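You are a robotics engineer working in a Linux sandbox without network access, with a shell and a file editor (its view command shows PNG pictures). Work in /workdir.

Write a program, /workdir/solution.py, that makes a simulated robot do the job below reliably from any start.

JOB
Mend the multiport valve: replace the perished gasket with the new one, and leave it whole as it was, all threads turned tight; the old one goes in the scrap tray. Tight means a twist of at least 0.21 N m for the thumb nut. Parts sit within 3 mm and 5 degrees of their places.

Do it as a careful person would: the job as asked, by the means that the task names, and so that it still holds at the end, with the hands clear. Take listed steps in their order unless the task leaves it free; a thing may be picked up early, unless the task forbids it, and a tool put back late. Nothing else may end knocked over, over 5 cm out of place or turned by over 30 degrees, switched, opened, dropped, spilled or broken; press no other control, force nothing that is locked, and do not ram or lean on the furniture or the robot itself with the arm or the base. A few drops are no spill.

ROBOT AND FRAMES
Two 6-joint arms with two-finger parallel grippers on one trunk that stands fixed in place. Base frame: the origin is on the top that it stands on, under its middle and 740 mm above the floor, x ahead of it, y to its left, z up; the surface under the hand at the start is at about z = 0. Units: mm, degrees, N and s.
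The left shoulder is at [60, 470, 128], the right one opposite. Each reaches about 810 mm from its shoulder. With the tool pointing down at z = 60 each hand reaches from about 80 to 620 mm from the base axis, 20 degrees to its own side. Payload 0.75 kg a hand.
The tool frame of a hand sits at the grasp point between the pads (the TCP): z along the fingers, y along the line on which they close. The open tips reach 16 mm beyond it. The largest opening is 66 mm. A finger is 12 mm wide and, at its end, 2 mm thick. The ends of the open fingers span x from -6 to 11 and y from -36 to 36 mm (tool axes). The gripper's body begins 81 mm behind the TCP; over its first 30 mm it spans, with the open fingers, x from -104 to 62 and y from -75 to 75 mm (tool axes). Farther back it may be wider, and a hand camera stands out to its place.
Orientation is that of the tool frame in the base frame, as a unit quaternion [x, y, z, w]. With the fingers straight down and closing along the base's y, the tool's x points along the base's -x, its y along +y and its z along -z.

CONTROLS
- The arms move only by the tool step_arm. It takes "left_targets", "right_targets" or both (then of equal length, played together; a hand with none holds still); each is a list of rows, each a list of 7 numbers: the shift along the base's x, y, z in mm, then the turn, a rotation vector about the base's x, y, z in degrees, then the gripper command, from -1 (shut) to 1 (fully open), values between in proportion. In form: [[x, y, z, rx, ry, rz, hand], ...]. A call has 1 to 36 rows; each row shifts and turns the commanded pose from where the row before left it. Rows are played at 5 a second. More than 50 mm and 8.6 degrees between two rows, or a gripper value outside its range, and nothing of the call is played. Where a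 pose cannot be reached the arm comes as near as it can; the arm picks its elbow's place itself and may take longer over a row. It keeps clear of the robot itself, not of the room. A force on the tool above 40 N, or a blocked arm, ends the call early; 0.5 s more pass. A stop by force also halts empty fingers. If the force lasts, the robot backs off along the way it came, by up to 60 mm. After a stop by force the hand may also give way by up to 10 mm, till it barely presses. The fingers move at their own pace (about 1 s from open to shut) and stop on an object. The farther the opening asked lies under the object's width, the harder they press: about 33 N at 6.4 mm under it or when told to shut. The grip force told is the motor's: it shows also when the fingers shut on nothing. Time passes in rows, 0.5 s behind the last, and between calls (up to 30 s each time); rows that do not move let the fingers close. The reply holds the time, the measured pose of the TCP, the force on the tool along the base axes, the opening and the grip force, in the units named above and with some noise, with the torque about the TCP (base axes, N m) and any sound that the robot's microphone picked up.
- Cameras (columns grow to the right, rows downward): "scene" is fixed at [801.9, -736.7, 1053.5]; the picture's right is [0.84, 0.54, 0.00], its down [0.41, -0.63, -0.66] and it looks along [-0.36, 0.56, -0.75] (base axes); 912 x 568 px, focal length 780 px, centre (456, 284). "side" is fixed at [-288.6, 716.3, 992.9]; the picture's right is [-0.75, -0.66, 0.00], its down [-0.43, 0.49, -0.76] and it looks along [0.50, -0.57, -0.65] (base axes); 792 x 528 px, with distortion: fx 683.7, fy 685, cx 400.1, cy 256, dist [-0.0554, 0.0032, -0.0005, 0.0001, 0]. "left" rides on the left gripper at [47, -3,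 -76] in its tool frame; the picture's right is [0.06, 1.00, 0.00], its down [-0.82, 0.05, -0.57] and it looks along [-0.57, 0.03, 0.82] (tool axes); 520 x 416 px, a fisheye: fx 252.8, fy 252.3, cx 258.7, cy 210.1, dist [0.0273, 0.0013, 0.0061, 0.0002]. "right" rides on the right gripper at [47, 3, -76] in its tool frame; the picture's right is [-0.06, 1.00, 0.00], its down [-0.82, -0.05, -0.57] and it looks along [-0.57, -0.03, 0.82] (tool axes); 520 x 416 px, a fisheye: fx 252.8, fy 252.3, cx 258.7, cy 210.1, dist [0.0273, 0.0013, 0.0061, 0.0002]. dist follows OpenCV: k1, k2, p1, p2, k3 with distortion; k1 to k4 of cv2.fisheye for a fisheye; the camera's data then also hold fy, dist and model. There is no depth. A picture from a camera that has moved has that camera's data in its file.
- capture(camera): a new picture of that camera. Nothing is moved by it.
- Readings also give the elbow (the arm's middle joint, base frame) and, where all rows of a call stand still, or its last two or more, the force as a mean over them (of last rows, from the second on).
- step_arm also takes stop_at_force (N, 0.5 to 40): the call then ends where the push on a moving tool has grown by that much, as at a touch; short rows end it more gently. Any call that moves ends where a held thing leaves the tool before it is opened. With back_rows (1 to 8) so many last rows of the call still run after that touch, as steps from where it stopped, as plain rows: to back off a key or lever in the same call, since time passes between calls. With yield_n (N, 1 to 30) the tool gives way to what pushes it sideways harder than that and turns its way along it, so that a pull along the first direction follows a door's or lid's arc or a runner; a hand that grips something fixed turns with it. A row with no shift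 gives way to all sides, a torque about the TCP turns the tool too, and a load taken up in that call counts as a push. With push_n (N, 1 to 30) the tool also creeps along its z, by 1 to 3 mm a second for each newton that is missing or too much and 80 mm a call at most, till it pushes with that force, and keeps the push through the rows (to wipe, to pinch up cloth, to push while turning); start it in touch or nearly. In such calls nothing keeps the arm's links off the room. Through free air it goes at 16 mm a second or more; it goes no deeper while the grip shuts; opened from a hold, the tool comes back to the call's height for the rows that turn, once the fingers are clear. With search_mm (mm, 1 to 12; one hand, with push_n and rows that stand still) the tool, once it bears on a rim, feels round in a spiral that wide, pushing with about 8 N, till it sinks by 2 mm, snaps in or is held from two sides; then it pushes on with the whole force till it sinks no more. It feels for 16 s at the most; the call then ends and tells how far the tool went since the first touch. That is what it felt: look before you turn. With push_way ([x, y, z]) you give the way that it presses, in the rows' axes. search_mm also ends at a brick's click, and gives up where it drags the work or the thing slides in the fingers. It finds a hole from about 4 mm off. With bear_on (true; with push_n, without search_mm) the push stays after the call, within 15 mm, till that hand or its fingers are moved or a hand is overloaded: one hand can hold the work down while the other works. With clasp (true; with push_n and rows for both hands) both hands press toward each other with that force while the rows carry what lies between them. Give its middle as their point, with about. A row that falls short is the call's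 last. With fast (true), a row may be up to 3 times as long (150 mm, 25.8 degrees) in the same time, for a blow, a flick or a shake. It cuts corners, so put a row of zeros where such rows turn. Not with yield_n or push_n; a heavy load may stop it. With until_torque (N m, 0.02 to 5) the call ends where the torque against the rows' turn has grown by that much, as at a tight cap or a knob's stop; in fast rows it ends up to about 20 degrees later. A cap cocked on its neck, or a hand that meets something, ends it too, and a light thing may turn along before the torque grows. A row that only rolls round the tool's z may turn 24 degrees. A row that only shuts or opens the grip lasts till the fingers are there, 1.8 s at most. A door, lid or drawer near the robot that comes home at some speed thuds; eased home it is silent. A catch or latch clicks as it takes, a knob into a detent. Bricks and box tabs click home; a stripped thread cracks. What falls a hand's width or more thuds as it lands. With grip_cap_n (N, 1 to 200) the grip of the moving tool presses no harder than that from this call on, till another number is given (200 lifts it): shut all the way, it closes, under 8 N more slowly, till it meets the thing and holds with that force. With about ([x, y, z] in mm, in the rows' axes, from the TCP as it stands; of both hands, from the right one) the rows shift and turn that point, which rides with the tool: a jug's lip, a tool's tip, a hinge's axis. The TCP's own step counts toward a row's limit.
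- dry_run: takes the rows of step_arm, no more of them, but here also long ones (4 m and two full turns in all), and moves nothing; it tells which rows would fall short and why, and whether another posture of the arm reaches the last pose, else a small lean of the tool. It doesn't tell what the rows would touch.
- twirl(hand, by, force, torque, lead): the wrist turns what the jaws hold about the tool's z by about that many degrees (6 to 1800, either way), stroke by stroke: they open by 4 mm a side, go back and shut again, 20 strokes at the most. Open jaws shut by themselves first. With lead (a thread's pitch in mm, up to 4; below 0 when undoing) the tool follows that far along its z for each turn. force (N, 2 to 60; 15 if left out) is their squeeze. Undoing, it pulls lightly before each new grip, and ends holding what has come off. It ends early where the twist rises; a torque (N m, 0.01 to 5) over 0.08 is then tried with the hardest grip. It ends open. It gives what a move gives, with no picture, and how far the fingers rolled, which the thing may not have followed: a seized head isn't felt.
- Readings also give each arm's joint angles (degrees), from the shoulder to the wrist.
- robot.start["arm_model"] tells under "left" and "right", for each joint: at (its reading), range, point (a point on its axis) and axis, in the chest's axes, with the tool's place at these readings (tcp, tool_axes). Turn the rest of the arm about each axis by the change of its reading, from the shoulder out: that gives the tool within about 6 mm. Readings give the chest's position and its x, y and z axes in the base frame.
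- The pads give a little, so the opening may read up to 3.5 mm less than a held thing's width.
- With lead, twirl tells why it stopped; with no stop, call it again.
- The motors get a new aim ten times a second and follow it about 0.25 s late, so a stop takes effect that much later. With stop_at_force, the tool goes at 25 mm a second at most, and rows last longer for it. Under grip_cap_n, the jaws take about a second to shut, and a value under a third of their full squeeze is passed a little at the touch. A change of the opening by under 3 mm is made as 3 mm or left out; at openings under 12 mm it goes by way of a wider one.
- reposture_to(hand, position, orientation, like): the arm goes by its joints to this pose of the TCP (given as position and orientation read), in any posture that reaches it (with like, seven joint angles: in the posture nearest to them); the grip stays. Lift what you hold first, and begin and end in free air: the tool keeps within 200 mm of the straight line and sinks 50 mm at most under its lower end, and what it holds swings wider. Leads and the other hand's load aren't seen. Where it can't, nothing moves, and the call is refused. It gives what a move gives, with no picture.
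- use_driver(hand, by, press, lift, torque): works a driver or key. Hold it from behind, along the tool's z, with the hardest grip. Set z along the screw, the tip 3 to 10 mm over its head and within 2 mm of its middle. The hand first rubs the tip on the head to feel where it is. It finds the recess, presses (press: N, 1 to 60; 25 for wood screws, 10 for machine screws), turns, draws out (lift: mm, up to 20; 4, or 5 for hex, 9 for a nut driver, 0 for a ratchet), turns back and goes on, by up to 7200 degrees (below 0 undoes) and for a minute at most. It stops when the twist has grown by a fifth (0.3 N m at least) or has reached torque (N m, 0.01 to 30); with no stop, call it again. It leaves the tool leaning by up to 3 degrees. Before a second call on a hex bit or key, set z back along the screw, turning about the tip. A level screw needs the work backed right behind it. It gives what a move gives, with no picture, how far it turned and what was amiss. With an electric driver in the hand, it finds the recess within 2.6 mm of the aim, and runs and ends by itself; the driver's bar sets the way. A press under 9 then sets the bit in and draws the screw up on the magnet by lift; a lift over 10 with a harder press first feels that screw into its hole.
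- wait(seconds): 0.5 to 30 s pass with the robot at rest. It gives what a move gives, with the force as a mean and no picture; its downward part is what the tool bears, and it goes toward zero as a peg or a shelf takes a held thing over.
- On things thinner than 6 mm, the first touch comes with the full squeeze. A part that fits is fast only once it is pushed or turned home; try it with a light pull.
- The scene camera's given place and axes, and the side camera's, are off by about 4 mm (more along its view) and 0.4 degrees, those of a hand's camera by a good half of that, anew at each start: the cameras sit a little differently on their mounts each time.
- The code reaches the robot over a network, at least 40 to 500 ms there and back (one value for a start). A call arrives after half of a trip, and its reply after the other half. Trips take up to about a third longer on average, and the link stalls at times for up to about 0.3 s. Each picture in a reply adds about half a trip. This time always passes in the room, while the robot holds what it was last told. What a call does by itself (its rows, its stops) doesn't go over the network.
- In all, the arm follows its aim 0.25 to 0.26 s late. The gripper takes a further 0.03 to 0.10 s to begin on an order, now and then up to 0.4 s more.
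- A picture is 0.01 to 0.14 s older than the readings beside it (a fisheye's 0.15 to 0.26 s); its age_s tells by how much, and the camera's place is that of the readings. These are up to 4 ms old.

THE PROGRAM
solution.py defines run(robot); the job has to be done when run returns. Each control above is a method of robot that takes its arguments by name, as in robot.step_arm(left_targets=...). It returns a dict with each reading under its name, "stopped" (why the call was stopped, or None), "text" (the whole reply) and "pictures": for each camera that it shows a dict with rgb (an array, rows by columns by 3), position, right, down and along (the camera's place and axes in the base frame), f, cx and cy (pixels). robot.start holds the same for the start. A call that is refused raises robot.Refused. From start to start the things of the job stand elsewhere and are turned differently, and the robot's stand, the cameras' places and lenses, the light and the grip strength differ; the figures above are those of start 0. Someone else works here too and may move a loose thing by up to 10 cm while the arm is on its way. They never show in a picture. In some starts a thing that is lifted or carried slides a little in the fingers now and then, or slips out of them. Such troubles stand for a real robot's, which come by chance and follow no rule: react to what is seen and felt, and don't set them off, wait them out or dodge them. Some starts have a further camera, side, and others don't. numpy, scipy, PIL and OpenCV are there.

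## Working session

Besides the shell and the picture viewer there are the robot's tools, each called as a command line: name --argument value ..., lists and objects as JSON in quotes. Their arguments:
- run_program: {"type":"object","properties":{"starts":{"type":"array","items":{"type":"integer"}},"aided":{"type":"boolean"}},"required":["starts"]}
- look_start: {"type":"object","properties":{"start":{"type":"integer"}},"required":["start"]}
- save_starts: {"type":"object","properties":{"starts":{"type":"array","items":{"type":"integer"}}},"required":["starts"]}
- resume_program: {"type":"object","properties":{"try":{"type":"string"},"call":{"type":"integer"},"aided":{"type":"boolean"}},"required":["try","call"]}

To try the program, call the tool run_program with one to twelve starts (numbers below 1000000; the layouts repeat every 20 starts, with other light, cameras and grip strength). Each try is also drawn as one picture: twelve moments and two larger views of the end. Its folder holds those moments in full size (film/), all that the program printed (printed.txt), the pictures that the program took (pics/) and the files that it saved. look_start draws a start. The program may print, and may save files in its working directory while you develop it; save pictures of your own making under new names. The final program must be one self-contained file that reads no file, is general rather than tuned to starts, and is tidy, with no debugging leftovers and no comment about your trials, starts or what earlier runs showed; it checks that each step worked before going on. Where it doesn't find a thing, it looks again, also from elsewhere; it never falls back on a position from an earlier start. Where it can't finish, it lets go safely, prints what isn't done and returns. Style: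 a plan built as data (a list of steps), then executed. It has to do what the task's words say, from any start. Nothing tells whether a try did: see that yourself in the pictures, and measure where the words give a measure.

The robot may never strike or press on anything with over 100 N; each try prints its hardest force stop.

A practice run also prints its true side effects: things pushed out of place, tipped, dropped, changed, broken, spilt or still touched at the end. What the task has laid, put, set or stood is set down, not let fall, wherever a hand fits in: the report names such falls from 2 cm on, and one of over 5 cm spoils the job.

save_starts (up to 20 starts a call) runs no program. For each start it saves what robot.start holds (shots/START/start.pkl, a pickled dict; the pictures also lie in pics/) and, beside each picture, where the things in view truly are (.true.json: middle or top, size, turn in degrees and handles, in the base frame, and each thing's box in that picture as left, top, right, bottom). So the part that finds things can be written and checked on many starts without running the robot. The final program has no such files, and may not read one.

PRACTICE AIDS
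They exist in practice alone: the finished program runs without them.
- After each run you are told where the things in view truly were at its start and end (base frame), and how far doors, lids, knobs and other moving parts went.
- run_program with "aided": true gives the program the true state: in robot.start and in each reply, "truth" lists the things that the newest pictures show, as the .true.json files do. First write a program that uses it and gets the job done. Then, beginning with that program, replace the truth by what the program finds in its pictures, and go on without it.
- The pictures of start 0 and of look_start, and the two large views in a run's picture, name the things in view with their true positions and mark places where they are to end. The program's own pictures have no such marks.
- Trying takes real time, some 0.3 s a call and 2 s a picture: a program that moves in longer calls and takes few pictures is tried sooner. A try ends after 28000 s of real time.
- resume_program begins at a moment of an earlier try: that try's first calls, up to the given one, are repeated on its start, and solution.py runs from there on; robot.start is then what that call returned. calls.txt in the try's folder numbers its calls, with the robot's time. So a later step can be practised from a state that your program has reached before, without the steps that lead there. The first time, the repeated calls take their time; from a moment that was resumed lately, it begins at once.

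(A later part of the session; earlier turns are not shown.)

```bash
cd /workdir/dev; cat geom.py solid.py fit.py
```

```text
from dataclasses import dataclass
from functools import partial

import cv2
import numpy as np
from scipy.spatial.transform import Rotation


# ---------------------------------------------------------------- poses

def pose(p=(0, 0, 0), R=None):
    """A 4 x 4 pose from a place and a rotation matrix."""
    T = np.eye(4)
    T[:3, 3] = p
    if R is not None:
        T[:3, :3] = R
    return T


def turn(axis, degrees):
    return cv2.Rodrigues(np.radians(degrees) * np.eye(3)["xyz".index(axis)])[0]


def flat(x, y, z=0.0, yaw=0.0):
    """An upright pose."""
    return pose((x, y, z), turn("z", yaw))


def raised(T, height):
    return pose((0, 0, height)) @ T


def inv(T):
    return pose(-T[:3, :3].T @ T[:3, 3], T[:3, :3].T)


def apply(T, points):
    return np.asarray(points, float) @ T[:3, :3].T + T[:3, 3]


def nudge(d):
    """The pose of a six-vector: a shift in mm and a rotation vector in degrees."""
    return pose(d[:3], cv2.Rodrigues(np.radians(np.asarray(d[3:6], float)))[0])


def twist(T):
    """The six-vector of a pose."""
    return np.r_[T[:3, 3], np.degrees(cv2.Rodrigues(T[:3, :3])[0][:, 0])]


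def yaw_of(T):
    return float(np.degrees(np.arctan2(T[1, 0], T[0, 0])))


def tilt_of(T):
    return float(np.degrees(np.arccos(np.clip(T[2, 2], -1, 1))))


def wrap(angle, period=360.0):
    return (angle + period / 2) % period - period / 2


def polar(radius, degrees, z=0.0):
    return np.array([radius * np.cos(np.radians(degrees)), radius * np.sin(np.radians(degrees)), z])


def norm(v):
    return float(np.linalg.norm(v))


# ---------------------------------------------------------------- pictures

class View:
    """A picture and its camera; T is the camera's pose in the base frame."""

    def __init__(self, picture):
        self.rgb = picture["rgb"].astype(np.float32)
        self.height, self.width = self.rgb.shape[:2]
        axes = np.array([picture["right"], picture["down"], picture["along"]], float).T
        self.T = pose(picture["position"], Rotation.from_matrix(axes).as_matrix())
        self.focal = np.array([picture["f"], picture.get("fy", picture["f"])], float)
        self.centre = np.array([picture["cx"], picture["cy"]], float) - 0.5
        self.fisheye = picture.get("model") == "fisheye"
        self.dist = np.array(picture.get("dist", np.zeros(5)), float)
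        self.clear = np.ones((self.height, self.width), np.uint8)
        self.likeness = None

    def _bend(self, r):
        """The lens's factor at an angle (fisheye) or a tangent (other lenses)."""
        k, r2 = self.dist, r * r
        if self.fisheye:
            return 1 + r2 * (k[0] + r2 * (k[1] + r2 * (k[2] + r2 * k[3])))
        return 1 + r2 * (k[0] + r2 * (k[1] + r2 * k[4]))

    def pixels(self, q):
        """Pixels of points given in the camera's frame."""
        side = np.hypot(q[:, 0], q[:, 1]) + 1e-9
        r = np.arctan2(side, q[:, 2]) if self.fisheye else np.minimum(side / np.maximum(q[:, 2], 1e-6), 1.5)
        return self.centre + self.focal * q[:, :2] * (r * self._bend(r) / side)[:, None]

    def rays(self, uv):
        """Unit rays through pixels, in the camera's frame."""
        xy = (np.asarray(uv, float) - self.centre) / self.focal
        seen = np.hypot(xy[:, 0], xy[:, 1]) + 1e-9
        r = seen
        for _ in range(6):
            r = seen / self._bend(r)
        angle = r if self.fisheye else np.arctan(r)
        return np.c_[xy * (np.sin(angle) / seen)[:, None], np.cos(angle)]

    def project(self, points):
        return self.pixels(apply(inv(self.T), np.atleast_2d(points)))

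    def hide(self, points):
        """Leave out of account the part of the picture that these points span."""
        local = apply(inv(self.T), points)
        uv = self.pixels(local[local[:, 2] > 5])
        if len(uv):
            cv2.fillConvexPoly(self.clear, cv2.convexHull(np.round(uv).astype(np.int32)), 0)

    def colours(self, uv, image=None):
        uv = np.asarray(uv, np.float32)
        grid = uv.reshape(len(uv), -1, 2)
        image = self.rgb if image is None else image
        out = cv2.remap(image, grid, None, cv2.INTER_LINEAR, borderMode=cv2.BORDER_REPLICATE)
        return out.reshape(uv.shape[:-1] + image.shape[2:])

    def shows(self, uv):
        """Which pixels lie in the picture and are not hidden by the hand."""
        u, v = np.round(uv[..., 0]).astype(int), np.round(uv[..., 1]).astype(int)
        inside = (u >= 2) & (u < self.width - 2) & (v >= 2) & (v < self.height - 2)
        return inside & (self.clear[np.clip(v, 0, self.height - 1), np.clip(u, 0, self.width - 1)] > 0)
from geom import *


# ---------------------------------------------------------------- solid models

PAINT = {"table": (140, 143, 145), "plate": (180, 180, 180), "beige": (178, 162, 128),
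         "black": (54, 56, 58), "blue": (52, 98, 185), "red": (192, 46, 42), "brass": (185, 135, 35),
         "steel": (190, 190, 190), "card": (165, 118, 76), "white": (225, 222, 210),
         "worn": (120, 98, 62), "pit": (70, 60, 45), "paper": (182, 177, 168)}
PAINTS = list(PAINT)
COLOURS = np.array(list(PAINT.values()), float)


def tube(paint, radius, z0, z1, at=(0, 0), bore=0.0, frame=np.eye(4), edges=True):
    """A cylinder, solid or bored, along the z of its frame."""
    return (True, frame @ pose((at[0], at[1], (z0 + z1) / 2)), (radius, bore, (z1 - z0) / 2), paint, edges)


def prism(paint, corners, z0, z1, frame=np.eye(4), edges=True):
    """An upright prism on a convex polygon, whose corners go round to the left."""
    corners = np.array(corners, float)
    middle = corners.mean(0)
    return (False, frame @ pose((*middle, (z0 + z1) / 2)), (corners - middle, (z1 - z0) / 2), paint, edges)


def block(paint, xs, ys, zs, frame=np.eye(4), edges=True):
    return prism(paint, [(xs[0], ys[0]), (xs[1], ys[0]), (xs[1], ys[1]), (xs[0], ys[1])], *zs, frame, edges)


def cast(solids, eye, rays):
    """Distance, paint and normal of what each ray meets first; the table lies at z = 0."""
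    count = len(rays)
    far = np.where(rays[:, 2] < -1e-3, -eye[2] / np.minimum(rays[:, 2], -1e-3), 1e5)
    paint = np.zeros(count, int)
    normal = np.tile([0.0, 0.0, 1.0], (count, 1))
    for round_, T, size, colour, _ in solids:
        to = T[:3, 3] - eye
        reach2 = size[-1] ** 2 + (size[0] ** 2 if round_ else (size[0] ** 2).sum(1).max())
        along = rays @ to
        near = np.flatnonzero(to @ to - along ** 2 <= reach2)
        if not len(near):
            continue
        o, d = -to @ T[:3, :3], rays[near] @ T[:3, :3]
        d = np.where(np.abs(d) < 1e-9, 1e-9, d)
        t, n = _hit_tube(o, d, *size) if round_ else _hit_prism(o, d, *size)
        first = (t > 0) & (t < far[near])
        near = near[first]
        far[near], paint[near], normal[near] = t[first], PAINTS.index(colour), n[first] @ T[:3, :3].T
    return far, paint, normal


def _normals(corners):
    sides = (np.roll(corners, -1, 0) - corners)[:, ::-1] * [1, -1]
    return sides / np.linalg.norm(sides, axis=1)[:, None]


def _hit_prism(o, d, corners, half):
    sides = _normals(corners)
    faces = np.vstack([np.c_[sides, np.zeros(len(sides))], [0, 0, 1], [0, 0, -1]])
    rate = d @ faces.T + 1e-12
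    t = (np.r_[(sides * corners).sum(1), half, half] - faces @ o) / rate
    enter, leave = np.where(rate < 0, t, -np.inf), np.where(rate > 0, t, np.inf)
    return np.where(enter.max(1) <= leave.min(1), enter.max(1), np.inf), faces[enter.argmax(1)]


def _hit_tube(o, d, radius, bore, half):
    t = (-np.sign(d[:, 2]) * half - o[2]) / d[:, 2]
    r = np.hypot(*(o[:2] + t[:, None] * d[:, :2]).T)
    t = np.where((r <= radius) & (r >= bore), t, np.inf)
    n = -np.sign(d) * [0, 0, 1]
    a, b = (d[:, :2] ** 2).sum(1), d[:, :2] @ o[:2]
    for wall, side in ((radius, -1), (bore, 1)):
        if wall > 0:
            disc = b * b - a * (o[:2] @ o[:2] - wall ** 2)
            tw = (-b + side * np.sqrt(np.maximum(disc, 0))) / a
            p = o + tw[:, None] * d
            hit = (disc > 0) & (np.abs(p[:, 2]) <= half) & (tw > 0) & (tw < t)
            t = np.where(hit, tw, t)
            n[hit] = -side * p[hit] * [1, 1, 0] / wall
    return t, n


def outline(solids, eye, step):
    """Points and tangents, about step mm apart, on the solids' edges as seen from eye."""
    points, tangents = [], []
    for round_, T, size, _, edges in solids:
        if not edges:
            continue
        p, t = [], []

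        def line(a, b):
            n = max(1, int(norm(b - a) / step + 0.37))
            p.append(a + (b - a) * ((np.arange(n) + 0.5) / n)[:, None])
            t.append(np.tile((b - a) / norm(b - a), (n, 1)))

        if round_:
            radius, bore, half = size
            o = (eye - T[:3, 3]) @ T[:3, :3]
            for r in (radius, bore) if bore else (radius,):
                a = np.linspace(0, 2 * np.pi, max(8, int(2 * np.pi * r / step + 0.37)), endpoint=False)
                for z in (half, -half):
                    p.append(np.c_[r * np.cos(a), r * np.sin(a), np.full(len(a), z)])
                    t.append(np.c_[-np.sin(a), np.cos(a), np.zeros(len(a))])
            spread = np.degrees(np.arccos(min(1.0, radius / (norm(o[:2]) + 1e-9))))
            for side in (-spread, spread):
                a = np.degrees(np.arctan2(o[1], o[0])) + side
                line(polar(radius, a, -half), polar(radius, a, half))
        else:
            corners, half = size
            for a, b in zip(corners, np.roll(corners, -1, 0)):
                line(np.r_[a, half], np.r_[b, half])
                if half > 0.2:
                    line(np.r_[a, -half], np.r_[b, -half])
                    line(np.r_[a, -half], np.r_[a, half])
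        points.append(apply(T, np.vstack(p)))
        tangents.append(np.vstack(t) @ T[:3, :3].T)
    return np.vstack(points), np.vstack(tangents)


def distance(solids, points):
    """How far each point is from the nearest of the solids; below 0 inside."""
    nearest = np.full(len(points), np.inf)
    for round_, T, size, _, _ in solids:
        p = (points - T[:3, 3]) @ T[:3, :3]
        if round_:
            r = np.hypot(p[:, 0], p[:, 1])
            side = np.maximum(r - size[0], size[1] - r) if size[1] else r - size[0]
        else:
            sides = _normals(size[0])
            side = (p[:, :2] @ sides.T - (sides * size[0]).sum(1)).max(1)
        end = np.abs(p[:, 2]) - size[-1]
        nearest = np.minimum(nearest, np.where((side > 0) & (end > 0), np.hypot(side, end), np.maximum(side, end)))
    return nearest


def shade(paint, normal):
    """The colour to expect of a surface: upright faces are darker than those that face up."""
    return COLOURS[paint] * (0.68 + 0.32 * normal[:, 2:3])


def placed(solids, T):
    return [(round_, T @ local, *rest) for round_, local, *rest in solids]
from solid import *


# ---------------------------------------------------------------- fitting models to pictures

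OPPONENT = np.array([[1, 1, 1], [1, 0, -1], [1, -2, 1]]) * np.array([[1 / 3], [0.9], [0.5]])


def tone(rgb):
    """Log brightness and two log colour ratios; their steps don't depend on light or colour cast."""
    return np.log(np.maximum(rgb, 0) + 14.0) @ OPPONENT.T


class Thing:
    """A model at a pose. doubt: how far off the pose may be, along and about the axes of a pivot in its frame."""

    def __init__(self, solids, T, doubt=None, edges=True, pivot=np.eye(4)):
        self.solids, self.T, self.pivot = solids, T.copy(), pivot
        self.edges = edges and any(solid[4] for solid in solids)
        self.doubt = None if doubt is None else np.array(doubt, float)
        self.due, self.seen, self.support = 0.0, 0, 0.0  # edge points that should show, that do, and the share


class Edges:
    """The model edges that a view should show, with the colours expected on their two sides."""

    def __init__(self, view, things, spacing=4.0):
        eye, to_camera = view.T[:3, 3], inv(view.T)
        world = [s for thing in things for s in placed(thing.solids, thing.T)]
        points, tangents, owner = [], [], []
        for k, thing in enumerate(things):
            if thing.edges:
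                away = max(norm(thing.T[:3, 3] + thing.T[:3, :3] @ thing.solids[-1][1][:3, 3] - eye), 60.0)
                p, t = outline(placed(thing.solids, thing.T), eye, spacing * away / view.focal[0])
                points.append(p), tangents.append(t), owner.append(np.full(len(p), k))
        points, tangents, owner = np.vstack(points), np.vstack(tangents), np.concatenate(owner)
        q = apply(to_camera, points)
        uv = view.pixels(q)
        way = view.pixels(apply(to_camera, points + 0.05 * tangents)) - uv
        length = np.linalg.norm(way, axis=1)
        away = np.linalg.norm(q, axis=1)
        normal = way[:, ::-1] * [1, -1] / (length[:, None] + 1e-12)
        keep = (q[:, 2] > 5) & (length * away / view.focal[0] > 0.012)
        keep &= view.shows(uv + 3 * normal) & view.shows(uv - 3 * normal)
        keep[keep] = cast(world, eye, (points[keep] - eye) / away[keep, None])[0] > away[keep] - 0.25
        index = np.flatnonzero(keep)
        sides = np.vstack([uv[index] + s * normal[index] for s in (-2.0, -0.4, 0.4, 2.0)])
        _, paint, facing = cast(world, eye, view.rays(sides) @ view.T[:3, :3].T)
        far_a, a, b, far_b = np.split(tone(shade(paint, facing)), 4)
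        size = np.linalg.norm(b - a, axis=1)
        clean = np.linalg.norm(far_a - a, axis=1) + np.linalg.norm(far_b - b, axis=1) < 0.45 * size
        good = (size > 0.12) & clean
        index = index[good]
        self.points, self.uv, self.normal, self.owner = points[index], uv[index], normal[index], owner[index]
        self.step = (far_b - far_a)[good]

    def response(self, before, after):
        """From 0 to 1: how like the expected step the one from before to after is."""
        size = np.linalg.norm(self.step, axis=1)[:, None]
        d = after - before
        along = np.einsum("nkc,nc->nk", d, self.step) / size
        across = np.sqrt(np.maximum((d * d).sum(2) - along ** 2, 0))
        return np.clip((along - 0.7 * across) / (0.5 * size + 0.04), 0, 1)

    def match(self, view, reach):
        """For each edge point, how far along its normal the picture's edge lies, and a weight."""
        offsets = np.arange(-reach - 3, reach + 3.01, 0.5)
        line = self.uv[:, None] + offsets[None, :, None] * self.normal[:, None]
        across = self.normal[:, None, ::-1] * [1, -1]
        rgb = sum(view.colours(line + k * across) for k in (-1.0, 0.0, 1.0)) / 3
        tones = tone(rgb)
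        before, after = (tones[:, 1:-11] + tones[:, 2:-10]) / 2, (tones[:, 10:-2] + tones[:, 11:-1]) / 2
        like = self.response(before, after) * view.shows(line[:, 6:-6])
        change = rgb[:, 10:-2] - rgb[:, 2:-10]
        change /= np.linalg.norm(change, axis=2, keepdims=True) + 1e-6
        slopes = [((rgb[:, 7 + k:len(offsets) - 5 + k] - rgb[:, 5 + k:len(offsets) - 7 + k]) * change).sum(2)
                  for k in (-1, 0, 1)]
        peak = (slopes[1] >= slopes[0]) & (slopes[1] > slopes[2]) & (slopes[1] > 1.5)
        middle = offsets[6:-6]
        score = like * peak * (1 - 0.5 * (middle / (reach + 0.5)) ** 2) * slopes[1].clip(0) ** 0.25
        rows, best = np.arange(len(score)), score.argmax(1)
        lo, mid, hi = (s[rows, best] for s in slopes)
        fine = 0.25 * (hi - lo) / np.maximum(2 * mid - lo - hi, 1e-6)
        weight = np.where(score[rows, best] > 0, like[rows, best] * np.clip(mid / 12, 0, 1), 0)
        return middle[best] + np.clip(fine, -0.5, 0.5), weight


def fit(view, things, doubt=None, reaches=(6, 4, 2.5, 2), pivot=np.eye(4), spacing=4.0):
    """Move the camera (by doubt, about pivot in its frame) and the doubtful things onto the picture's edges."""
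    loose = [k for k, thing in enumerate(things) if thing.doubt is not None]
    doubts = np.concatenate([np.full(6, 1e-6) if doubt is None else np.array(doubt, float)]
                            + [things[k].doubt for k in loose]).clip(1e-6)
    home = [view.T @ pivot] + [things[k].T @ things[k].pivot for k in loose]
    x, back = np.zeros(len(doubts)), inv(pivot)
    info = np.diag(doubts ** -2.0)
    for reach in reaches:
        edges = Edges(view, things, spacing)
        if len(edges.uv) < 8:
            return None
        offset, weight = edges.match(view, reach)
        goal = (edges.uv * edges.normal).sum(1) + offset
        mine = [edges.owner == k for k in loose]
        local = [apply(inv(things[k].T @ things[k].pivot), edges.points[m]) for k, m in zip(loose, mine)]

        def misfit(x):
            points = edges.points.copy()
            for j, m in enumerate(mine):
                points[m] = apply(home[j + 1] @ nudge(x[6 * j + 6:6 * j + 12]), local[j])
            uv = view.pixels(apply(inv(home[0] @ nudge(x[:6]) @ back), points))
            return (uv * edges.normal).sum(1) - goal

        r = misfit(x)
        J = np.zeros((len(r), len(x)))
        for i in np.flatnonzero(doubts > 1e-5):
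            J[:, i] = (misfit(x + 0.01 * np.eye(len(x))[i]) - r) / 0.01
        dx = np.zeros(len(x))
        for scale in np.geomspace(reach, max(0.25 * reach, 0.6), 6):
            w = weight / (1 + ((r + J @ dx) / scale) ** 2) ** 2 / max(scale, 1.0) ** 2
            info = J.T @ (J * w[:, None]) + np.diag(doubts ** -2.0)
            dx = -np.linalg.solve(info, J.T @ (w * r) + x / doubts ** 2)
        x = x + dx
        view.T = home[0] @ nudge(x[:6]) @ back
        for j, k in enumerate(loose):
            things[k].T = home[j + 1] @ nudge(x[6 * j + 6:6 * j + 12]) @ inv(things[k].pivot)
    edges.miss, edges.weight = r + J @ dx, weight
    agree = (np.abs(edges.miss) < 1.0) & (weight > 0.15)
    contrast = np.minimum(np.linalg.norm(edges.step, axis=1) / 0.6, 1) ** 2
    view.covariance = np.linalg.inv(info)[:6, :6]
    for k, thing in enumerate(things):
        mine = edges.owner == k
        thing.due, thing.seen = contrast[mine].sum(), int(agree[mine].sum())
        thing.support = contrast[mine & agree].sum() / max(thing.due, 1.0)
    return edges
```

```bash
cd /workdir/dev; cat hand.py parts.py find.py
```

```text
from fit import *


# ---------------------------------------------------------------- the hand in its own camera

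FINGER_EDGES = np.array([[[9.8, -0.18, 16.45], [0.12, 0.08, 15.79]],
                         [[-2.74, -0.42, 11.48], [-22.38, -5.89, -42.95]],
                         [[9.54, -4.4, 11.18], [17.03, -20.26, -25.8]]])
FINGER_SHAPE = np.array([[18.6, -23.6, -33.0], [9.2, -2.4, 16.6], [10.2, 0.1, 16.6], [-1.0, 0.2, 16.0],
                         [-26.0, -6.7, -53.0], [-22.0, -6.0, -80.0]])


def mount_of(side):
    """The hand camera's nominal pose in the tool frame."""
    s = 1 if side == "right" else -1
    axes = np.array([[-0.0602 * s, -0.8168, -0.5738], [0.9982, -0.0493 * s, -0.0346 * s], [0.0, -0.5748, 0.8183]])
    return pose((47.0, 2.85 * s, -75.6), Rotation.from_matrix(axes).as_matrix())


def hide_fingers(view, mount, gap):
    """Mark the fingers, the hand and the dark rim of the lens as hiding the picture."""
    view.clear[:] = 0
    cv2.circle(view.clear, tuple(int(c) for c in view.centre), int(1.1 * view.focal[0]), 1, -1)
    view.clear[385:] = 0
    t = np.linspace(0, 1, 8)[:, None, None]
    shape = (FINGER_SHAPE[:-1] * (1 - t) + FINGER_SHAPE[1:] * t).transpose(1, 0, 2).reshape(-1, 3)
    for side, rim in ((1, -50), (-1, view.width + 50)):
        uv = view.pixels(apply(inv(mount), (shape - [0, gap / 2, 0]) * [1, side, 1]))
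        corners = [[uv[-1, 0], 500], [rim, 500], [rim, uv[0, 1] - 6]]
        polygon = np.round(np.vstack([uv, corners])).astype(np.int32)
        cv2.fillPoly(view.clear, [polygon], 0)
        cv2.polylines(view.clear, [polygon], True, 0, 3)


def finger_edges(view, gap, mount):
    """Points on the fingers' edges in the camera's frame, and the edges' outward normals in the picture."""
    t = np.linspace(0.1, 0.9, 16)[:, None, None]
    line = (FINGER_EDGES[:, 0] * (1 - t) + FINGER_EDGES[:, 1] * t).reshape(-1, 3) - [0, gap / 2, 0]
    ahead = line + 0.002 * np.tile(FINGER_EDGES[:, 1] - FINGER_EDGES[:, 0], (16, 1))
    points, ahead = (apply(inv(mount), np.vstack([p, p * [1, -1, 1]])) for p in (line, ahead))
    way = view.pixels(ahead) - view.pixels(points)
    outward = np.r_[np.tile([1, 1, -1], 16), np.tile([-1, -1, 1], 16)]
    return points, way[:, ::-1] * [1, -1] * (outward / np.linalg.norm(way, axis=1))[:, None]


def fit_mount(shots, mount):
    """The hand camera's true pose in the tool frame, and the share of the fingers' edges that bear it out.

    Shots are pairs of a view and the fingers' gap in it. A search over all likely shifts comes before the fine fit.
    """
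    shifts, score = np.reshape(np.meshgrid(*[np.arange(-8, 8.1, 0.8)] * 3), (3, -1)).T, 0.0
    for view, gap in shots:
        points, normal = finger_edges(view, gap, mount)
        uv = view.pixels((points - shifts[:, None]).reshape(-1, 3)).reshape(len(shifts), -1, 2)
        light = np.log(view.rgb.mean(2) + 15)
        score += np.clip(view.colours(uv + 2 * normal, light) - view.colours(uv - 2 * normal, light), -0.05, 0.15).mean(1)
    doubt, x = np.array([2.5, 2.5, 2.5, 0.1, 0.1, 0.15]), np.r_[shifts[score.argmax()], 0, 0, 0]
    for reach in (4, 3, 2):
        rows, offsets = [], np.arange(-reach - 3, reach + 3.01, 0.5)
        for view, gap in shots:
            points, normal = finger_edges(view, gap, mount @ nudge(x))
            uv = view.pixels(points)
            grey = view.colours(uv[:, None] + offsets[None, :, None] * normal[:, None]).mean(2)
            slope, inner, outer = grey[:, 2:] - grey[:, :-2], grey[:, :-12], grey[:, 12:]
            k, best = np.arange(len(uv)), (slope[:, 5:-5] / (inner + 15) ** 1.5).argmax(1)
            lo, mid, hi = (slope[k, best + j] for j in (4, 5, 6))
            miss = -offsets[6:-6][best] - np.clip(0.25 * (hi - lo) / np.maximum(2 * mid - lo - hi, 1e-6), -0.5, 0.5)
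            J = [((view.pixels(apply(inv(nudge(0.01 * e)), points)) - uv) * normal).sum(1) / 0.01 for e in np.eye(6)]
            rows.append(np.c_[np.array(J).T, miss][(outer[k, best] > 1.15 * inner[k, best]) & (mid > 3)])
        rows, dx = np.vstack(rows), np.zeros(6)
        J, miss = rows[:, :6], rows[:, 6]
        for scale in np.geomspace(reach, max(0.15 * reach, 0.4), 8):
            w = 1 / (1 + ((miss + J @ dx) / scale) ** 2) ** 2 / max(scale, 0.7) ** 2
            dx = -np.linalg.solve(J.T @ (J * w[:, None]) + np.diag(doubt ** -2), J.T @ (w * miss) + x / doubt ** 2)
        x = x + dx
    return mount @ nudge(x), (np.abs(miss + J @ dx) < 0.7).sum() / (96 * len(shots))
from hand import *


# ---------------------------------------------------------------- the things of the job
# Each model has its origin on its axis, at its underside; the arrows and the lever point along -x.

STUDS = [polar(84, angle) for angle in (0, 115, -115)]
SPOKES = [flat(0, 0, 0, 72 * k) for k in range(5)]
EARS = [flat(0, 0, 0, angle) for angle in (0, 115, -115)]
PORTS = [flat(0, 0, 34, angle) @ pose(R=turn("y", 90)) for angle in (0, 90, -90)]


def arrow(tip, base, half_width, z):
    return prism("red", [(-tip, 0), (-base, -half_width), (-base, half_width)], z, z + 0.1)


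def wheel(paint):
    return ([tube(paint, 52.0, 0, 8, bore=46.4)] + [block(paint, (12, 47), (-2.6, 2.6), (0, 8), f) for f in SPOKES]
            + [tube(paint, 12.9, 0, 8, bore=7.0)])


BODY = ([block("plate", (-84.7, 84.7), (-84.7, 84.7), (0, 4.2)), tube("beige", 59, 4.2, 67.5, bore=45.2)]
        + [tube("beige", 21.5, 50, 98.7, bore=17, frame=f) for f in PORTS]
        + [tube("black", 25.2, 85.7, 97.8, bore=21, frame=f) for f in PORTS]
        + [tube("beige", 11.0, 65.7, 75, (84, 0), frame=f) for f in EARS]
        + [block("beige", (55, 84), (-10.9, 10.9), (65.7, 75), f) for f in EARS]
        + [tube("steel", 2.3, 75, 93, (84, 0), frame=f) for f in EARS]
        + [tube("beige", 63.8, 67.5, 75, bore=52.8)])
CHAMBERS = ([tube("pit", 45.1, 20, 68, bore=44.9, edges=False), tube("pit", 45, 20, 30, edges=False),
             tube("beige", 52.8, 68, 69, bore=45), arrow(62.5, 54.6, 4.8, 75)]
            + [block("beige", (10, 46), (-3.5, 3.5), (68.7, 69), f) for f in SPOKES]
            + [block("pit", (10, 45), (-3.5, 3.5), (30, 68.7), f, edges=False) for f in SPOKES]
            + [tube("pit", 13.1, 30, 68.7, edges=False), tube("beige", 13.1, 68.7, 69), tube("steel", 5.5, 69, 81.4)])
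COVER = ([tube("black", 10.9, 0, 5.6, (84, 0), 4.0, f) for f in EARS]
         + [block("black", (55, 78.5), (-8.8, 8.8), (0, 5.6), f) for f in EARS]
         + [tube("black", 62.9, 0, 5.6, bore=54), tube("black", 57.4, 5.6, 32, bore=9.6),
            tube("black", 19.5, 32, 49.6, bore=9.6)])
ROTOR = [tube("white", 50.2, 0, 7.8), arrow(45, 21.5, 10.9, 7.8), arrow(5.6, -3.9, 4.2, 66), tube("white", 8.9, 7.8, 66)]
NUT = [tube("brass", 9.0, 0, 3.3), tube("brass", 5.9, 3.3, 31.3), tube("blue", 14.3, 31.3, 46)]
LEVER = [block("red", (-65.1, 0), (-7.7, 7.7), (7, 17.5)), tube("red", 14.95, 0.8, 18.7)]
CARD = [tube("card", 62, 0, 3, edges=False)]
TRAY = ([block("red", (far - 2.5, far), (-half, half), (4, 32), flat(0, 0, 0, 45 * k))
         for k, (far, half) in enumerate([(78.5, 71.5), (106.0, 5.0)] * 4)]
        + [block("red", (-75, 75), (-75, 75), (0, 4), edges=False)])
LEAFLET = [block("paper", (-96, 96), (-210, 210), (0, 2)),
           block("paper", (0, 3), (-210, 210), (0, 304), pose((-96, 0, 2), turn("y", 30)))]
ROBOT = ([tube("black", 55, 0, 90, edges=False), tube("black", 30, 90, 700, edges=False)]
         + [tube("black", 105, 0, 100, (60, y), edges=False) for y in (470, -470)])


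@dataclass(eq=False)
class Kind:
    """A kind of thing: how it looks, how the hand takes it and how it goes into its seat."""
    solids: list
    paints: tuple = ()        # the colours by which it is found
    period: float = 360.0     # the turn after which it looks the same; 0 if it is round
    sketch: list = None       # a plainer model to find it by
    rests: tuple = (np.eye(4),)  # the ways in which it can lie on the table
    stages: tuple = ()        # the ways in which it is put down to be taken anew, if they are not its rests
    packing: list = None      # what it comes on, 12 mm over the table
    grips: list = ()          # where the middle of the pads goes, with the heading of the hand
    pad: float = 0.0          # how far ahead of the TCP that middle is
    width: float = 0.0        # the fingers' gap when they hold it
    opening: float = 0.0      # the fingers' gap round it
    mouths: tuple = ()        # the heights over its seat at which it enters something
    lift: float = 40.0        # how far it is lifted to come clear of its seat
    hang: float = 0.0         # how much higher it is carried, if it is gripped off its middle and may swing down

    def __post_init__(self):
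        self.shell = outline([(*solid[:4], True) for solid in self.solids], np.array([0, 0, 2e4]), 9.0)[0]
        self.size = float(np.linalg.norm(self.shell, axis=1).max())

    def middle(self, T):
        """The base's axes at the middle of a thing that has the pose T, in the thing's frame."""
        return pose((0, 0, self.shell[:, 2].mean()), T[:3, :3].T)


def all_round(height):
    return [flat(0, 0, height, heading) for heading in range(0, 360, 15)]


def gasket(paint, packing=None):
    return Kind(wheel(paint), (paint,), 72.0, packing=packing, pad=13.5, width=4.2, opening=18.0,
                grips=[f @ flat(25, 0, 6, heading) for f in SPOKES for heading in (0, 180)], mouths=(14, 6), hang=58.0)


SEATS = {"lever": flat(0, 0, 129), "cover": flat(0, 0, 75), "rotor": flat(0, 0, 77),
         "old gasket": flat(0, 0, 69), "new gasket": flat(0, 0, 69),
         **{f"nut {k + 1}": flat(*stud[:2], 81) for k, stud in enumerate(STUDS)}}
THREAD = 6.0  # the height, and the number of turns, between a nut that rests on its stud and a tight one
NUTS = [name for name in SEATS if name.startswith("nut")]
UPRIGHT, LYING, ROLLING, TIPPING, UPENDED = (pose((0, 0, z), turn("y", tilt)) for z, tilt in
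                                             ((0, 0), (9.2, 81.5), (14.3, 90), (32.4, 115), (46, 180)))
KINDS = {
    "lever": Kind(LEVER, ("red",), rests=(pose((0, 0, -0.3), turn("y", -3.5)),), pad=7.5, width=28.9, opening=46.0,
                  grips=[flat(0, 0, 12.5, a + b) for a in (0, 180) for b in (0, 20, -20)], mouths=(14,), hang=48.0),
    "cover": Kind(COVER, ("black",), grips=all_round(42), pad=9, width=39.4, opening=56.0, mouths=(42, 18), lift=85.0),
    "rotor": Kind(ROTOR, ("white", "red"), grips=all_round(58), pad=8, width=17.0, opening=36.0, mouths=(6,)),
    "old gasket": gasket("worn"),
    "new gasket": gasket("black", CARD),
    **dict.fromkeys(NUTS, Kind(NUT, ("blue", "brass"), 0.0, grips=all_round(39), pad=6.5, width=27.3, opening=42.0,
                               mouths=(6,), rests=(UPRIGHT, LYING, ROLLING, UPENDED),
                               stages=(UPRIGHT, LYING, TIPPING, UPENDED))),
    "card": Kind(CARD),
    "tray": Kind(TRAY, ("red",), 90.0, [block("red", (-80, 80), (-80, 80), (0, 18))]),
    "leaflet": Kind(LEAFLET),
    "robot": Kind(ROBOT),
    "body": Kind(BODY + CHAMBERS),
}
VALVE = Kind(BODY + [s for name in ["cover", *NUTS, "lever"] for s in placed(KINDS[name].solids, SEATS[name])],
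             ("blue", "red", "black"))
from parts import *


# ---------------------------------------------------------------- finding things by their colours

BENCH = np.array([[-40.0, 720.0], [-600.0, 600.0]])
TRIED = []  # DEV
RIVALS = ("table", "black", "blue", "red", "card")


def grid(bounds, cell, z=0.0):
    x, y = np.meshgrid(*(np.arange(lo, hi, cell) for lo, hi in bounds))
    return np.stack([x, y, np.full_like(x, z)], -1)


def likeness(view):
    """For each pixel, how likely each paint is, once the table has been made grey."""
    if view.likeness is None:
        uv = view.project(grid(BENCH, 8.0).reshape(-1, 3))
        seen = view.colours(uv[view.shows(uv)])
        tones = tone(seen)
        grey = seen[(np.abs(tones[:, 1:]).max(1) < 0.3) & (tones[:, 0] > 4.3)]
        gain = COLOURS[0] / np.median(grey, 0) if len(grey) > 20 else 1.0
        tones = tone(cv2.GaussianBlur(view.rgb, (0, 0), 0.7) * gain).astype(np.float32)
        odds = {}
        for name, paint in zip(PAINTS, tone(COLOURS) * [1, 0.85, 0.85] - [0.04, 0, 0]):
            spread = np.r_[0.22, np.full(2, 0.04 + 0.28 * norm(paint[1:]))]
            odds[name] = np.exp(-0.5 * (((tones - paint) / spread).astype(np.float32) ** 2).sum(2))
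        rivals = sum(odds[name] for name in RIVALS) + 0.01
        view.likeness = {name: odd / (rivals + odd * (name not in RIVALS)) for name, odd in odds.items()}
    return view.likeness


def plan_view(view, image, points, unseen):
    """What a picture-sized map holds at a grid of points."""
    local = apply(inv(view.T), points.reshape(-1, 3))
    uv = view.pixels(local).reshape(*points.shape[:2], 2)
    ahead = local[:, 2].reshape(points.shape[:2]) > 5
    return np.where(view.shows(uv) & ahead, view.colours(uv, image), unseen).astype(np.float32)


def stencils(solids, paints):
    """A model from above: the size of a cell, and for each telling paint and level a stencil that sums to zero."""
    eye = np.array([0, 0, 2e4])
    corners = outline(solids, eye, 10.0)[0]
    radius, height = np.hypot(*corners[:, :2].T).max(), corners[:, 2].max()
    cell, margin = max(2.0, radius / 32), 6 + 0.1 * radius
    half = int((radius + margin) / cell + 1) * cell
    cells = grid([(-half, half + 1)] * 2, cell)
    rays = cells.reshape(-1, 3) - eye
    rays /= np.linalg.norm(rays, axis=1)[:, None]
    far, paint, _ = cast(solids, eye, rays)
    z, paint = (eye[2] + far * rays[:, 2]).reshape(cells.shape[:2]), paint.reshape(cells.shape[:2])
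    level, found = np.round(z / max(10.0, height / 6)), []
    around = cv2.getStructuringElement(cv2.MORPH_ELLIPSE, (2 * int(margin / cell) + 1,) * 2)
    paints = [name for name in paints if (paint == PAINTS.index(name)).any()]
    for name in paints:
        mine = paint == PAINTS.index(name)
        parts = [mine & (level == k) for k in np.unique(level[mine])]
        parts = [part for part in parts if part.sum() > 0.1 * mine.sum()]
        for part in parts:
            beside = (cv2.dilate(part.astype(np.uint8), around) > 0) & ~mine
            stencil = part / part.sum() - beside / max(beside.sum(), 1)
            share = part.sum() / sum(p.sum() for p in parts) / len(paints)
            found.append((name, z[part].mean(), (share * stencil).astype(np.float32)))
    return cell, found


def candidates(view, solids, paints, turns, bounds, count=3):
    """The upright poses, best first, at which a model's colours show in a view, with their scores."""
    cell, parts = stencils(solids, paints)
    size = len(parts[0][2])
    bounds = np.array(bounds) + np.array([-0.5, 0.5]) * size * cell
    maps = [plan_view(view, likeness(view)[name], grid(bounds, cell, z), 0.2) for name, z, _ in parts]
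    best, yaws = np.zeros_like(maps[0]), np.zeros_like(maps[0])
    for yaw in turns:
        M = cv2.getRotationMatrix2D(((size - 1) / 2,) * 2, -yaw, 1.0)
        score = sum(cv2.filter2D(image, -1, cv2.warpAffine(stencil, M, (size, size)))
                    for image, (_, _, stencil) in zip(maps, parts))
        yaws[score > best] = yaw
        best = np.maximum(best, score)
    rim, found = size // 2, []
    best[:rim], best[-rim:], best[:, :rim], best[:, -rim:] = 0, 0, 0, 0
    for _ in range(count):
        _, score, _, (i, j) = cv2.minMaxLoc(best)
        found.append((flat(*(bounds[:, 0] + [i * cell, j * cell]), 0, yaws[j, i]), score))
        cv2.circle(best, (i, j), size // 4, 0, -1)
    return found


def guesses(view, kind, bounds, level=0.0, count=3):
    """The poses, with their scores, at which a thing of this kind may lie on a level."""
    found = []
    for rest in kind.rests:
        period = kind.period if abs(rest[2, 2]) > 0.999 else 360
        solids = placed(kind.sketch or kind.solids, raised(rest, level))
        found += [(T @ raised(rest, level), score)
                  for T, score in candidates(view, solids, kind.paints, np.arange(0, period or 1, 9.0), bounds, count)]
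    return [guess for guess in found if guess[1] > 0.17]


def find(view, kind, guessed, others=()):
    """Of the guesses, the thing whose edges a view shows best; or None."""
    found = []
    for T, score in guessed:
        height = apply(T, kind.shell)[:, 2].min()
        doubt = [7, 7, 2, 1, 1, 6] if height < 20 else [7, 7, 5, 5, 5, 6]
        thing = Thing(kind.solids, T, doubt, pivot=kind.middle(T))
        packing = [Thing(kind.packing, flat(*T[:2, 3]), None, False)] if kind.packing and 6 < height < 20 else []
        fit(view, [thing, *others, *packing], None, (10, 6, 4, 2.5, 2))
        thing.score = score  # DEV
        TRIED.append(thing)  # DEV
        if thing.seen >= 20 and thing.support > 0.5:
            found.append((thing.support + 0.5 * score, thing))
    return max(found, key=lambda pair: pair[0])[1] if found else None


class Floor:
    """Which parts of the table the pictures have shown bare, and which like paper."""
    CELL = 5.0
    BOUNDS = np.array([[-100.0, 900.0], [-700.0, 700.0]])

    def __init__(self):
        self.points = grid(self.BOUNDS, self.CELL)
        self.bare, self.paper = np.zeros((2, *self.points.shape[:2]), np.float32)

    def add(self, view):
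        maps = likeness(view)
        self.bare = np.maximum(self.bare, plan_view(view, maps["table"] * (1 - maps["paper"]), self.points, 0))
        self.paper = np.maximum(self.paper, plan_view(view, maps["paper"], self.points, 0))

    def at(self, image, points):
        i, j = np.round((points[..., :2] - self.BOUNDS[:, 0]) / self.CELL).astype(int).T
        return image[np.clip(j, 0, image.shape[0] - 1), np.clip(i, 0, image.shape[1] - 1)].T

    def leaflet(self):
        """Where a sheet of the leaflet's width stands facing the robot, with bare table before and beside it."""
        image = cv2.GaussianBlur(self.paper * (1 - self.bare) - self.bare, (0, 0), 1.0)
        front, side = np.linspace(-195, 195, 14), np.linspace(-85, -35, 4)
        rims = [np.array([(-96 + d, y, 0) for y in front] + [(x, s * (210 - d), 0) for x in side for s in (1, -1)])
                for d in (10, -14)]
        places, best = grid([(250, 760), (-300, 300)], self.CELL).reshape(-1, 1, 3), (0.0, None)
        for yaw in np.arange(-45, 46, 3.0):
            inner, outer = (self.at(image, places + rim @ turn("z", yaw).T).mean(1) for rim in rims)
            k = (inner - outer).argmax()
            best = max(best, (inner[k] - outer[k], flat(*places[k, 0], yaw)), key=lambda pair: pair[0])
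        self.score = best[0]  # DEV
        return best[1] if best[0] > 0.45 else None
```

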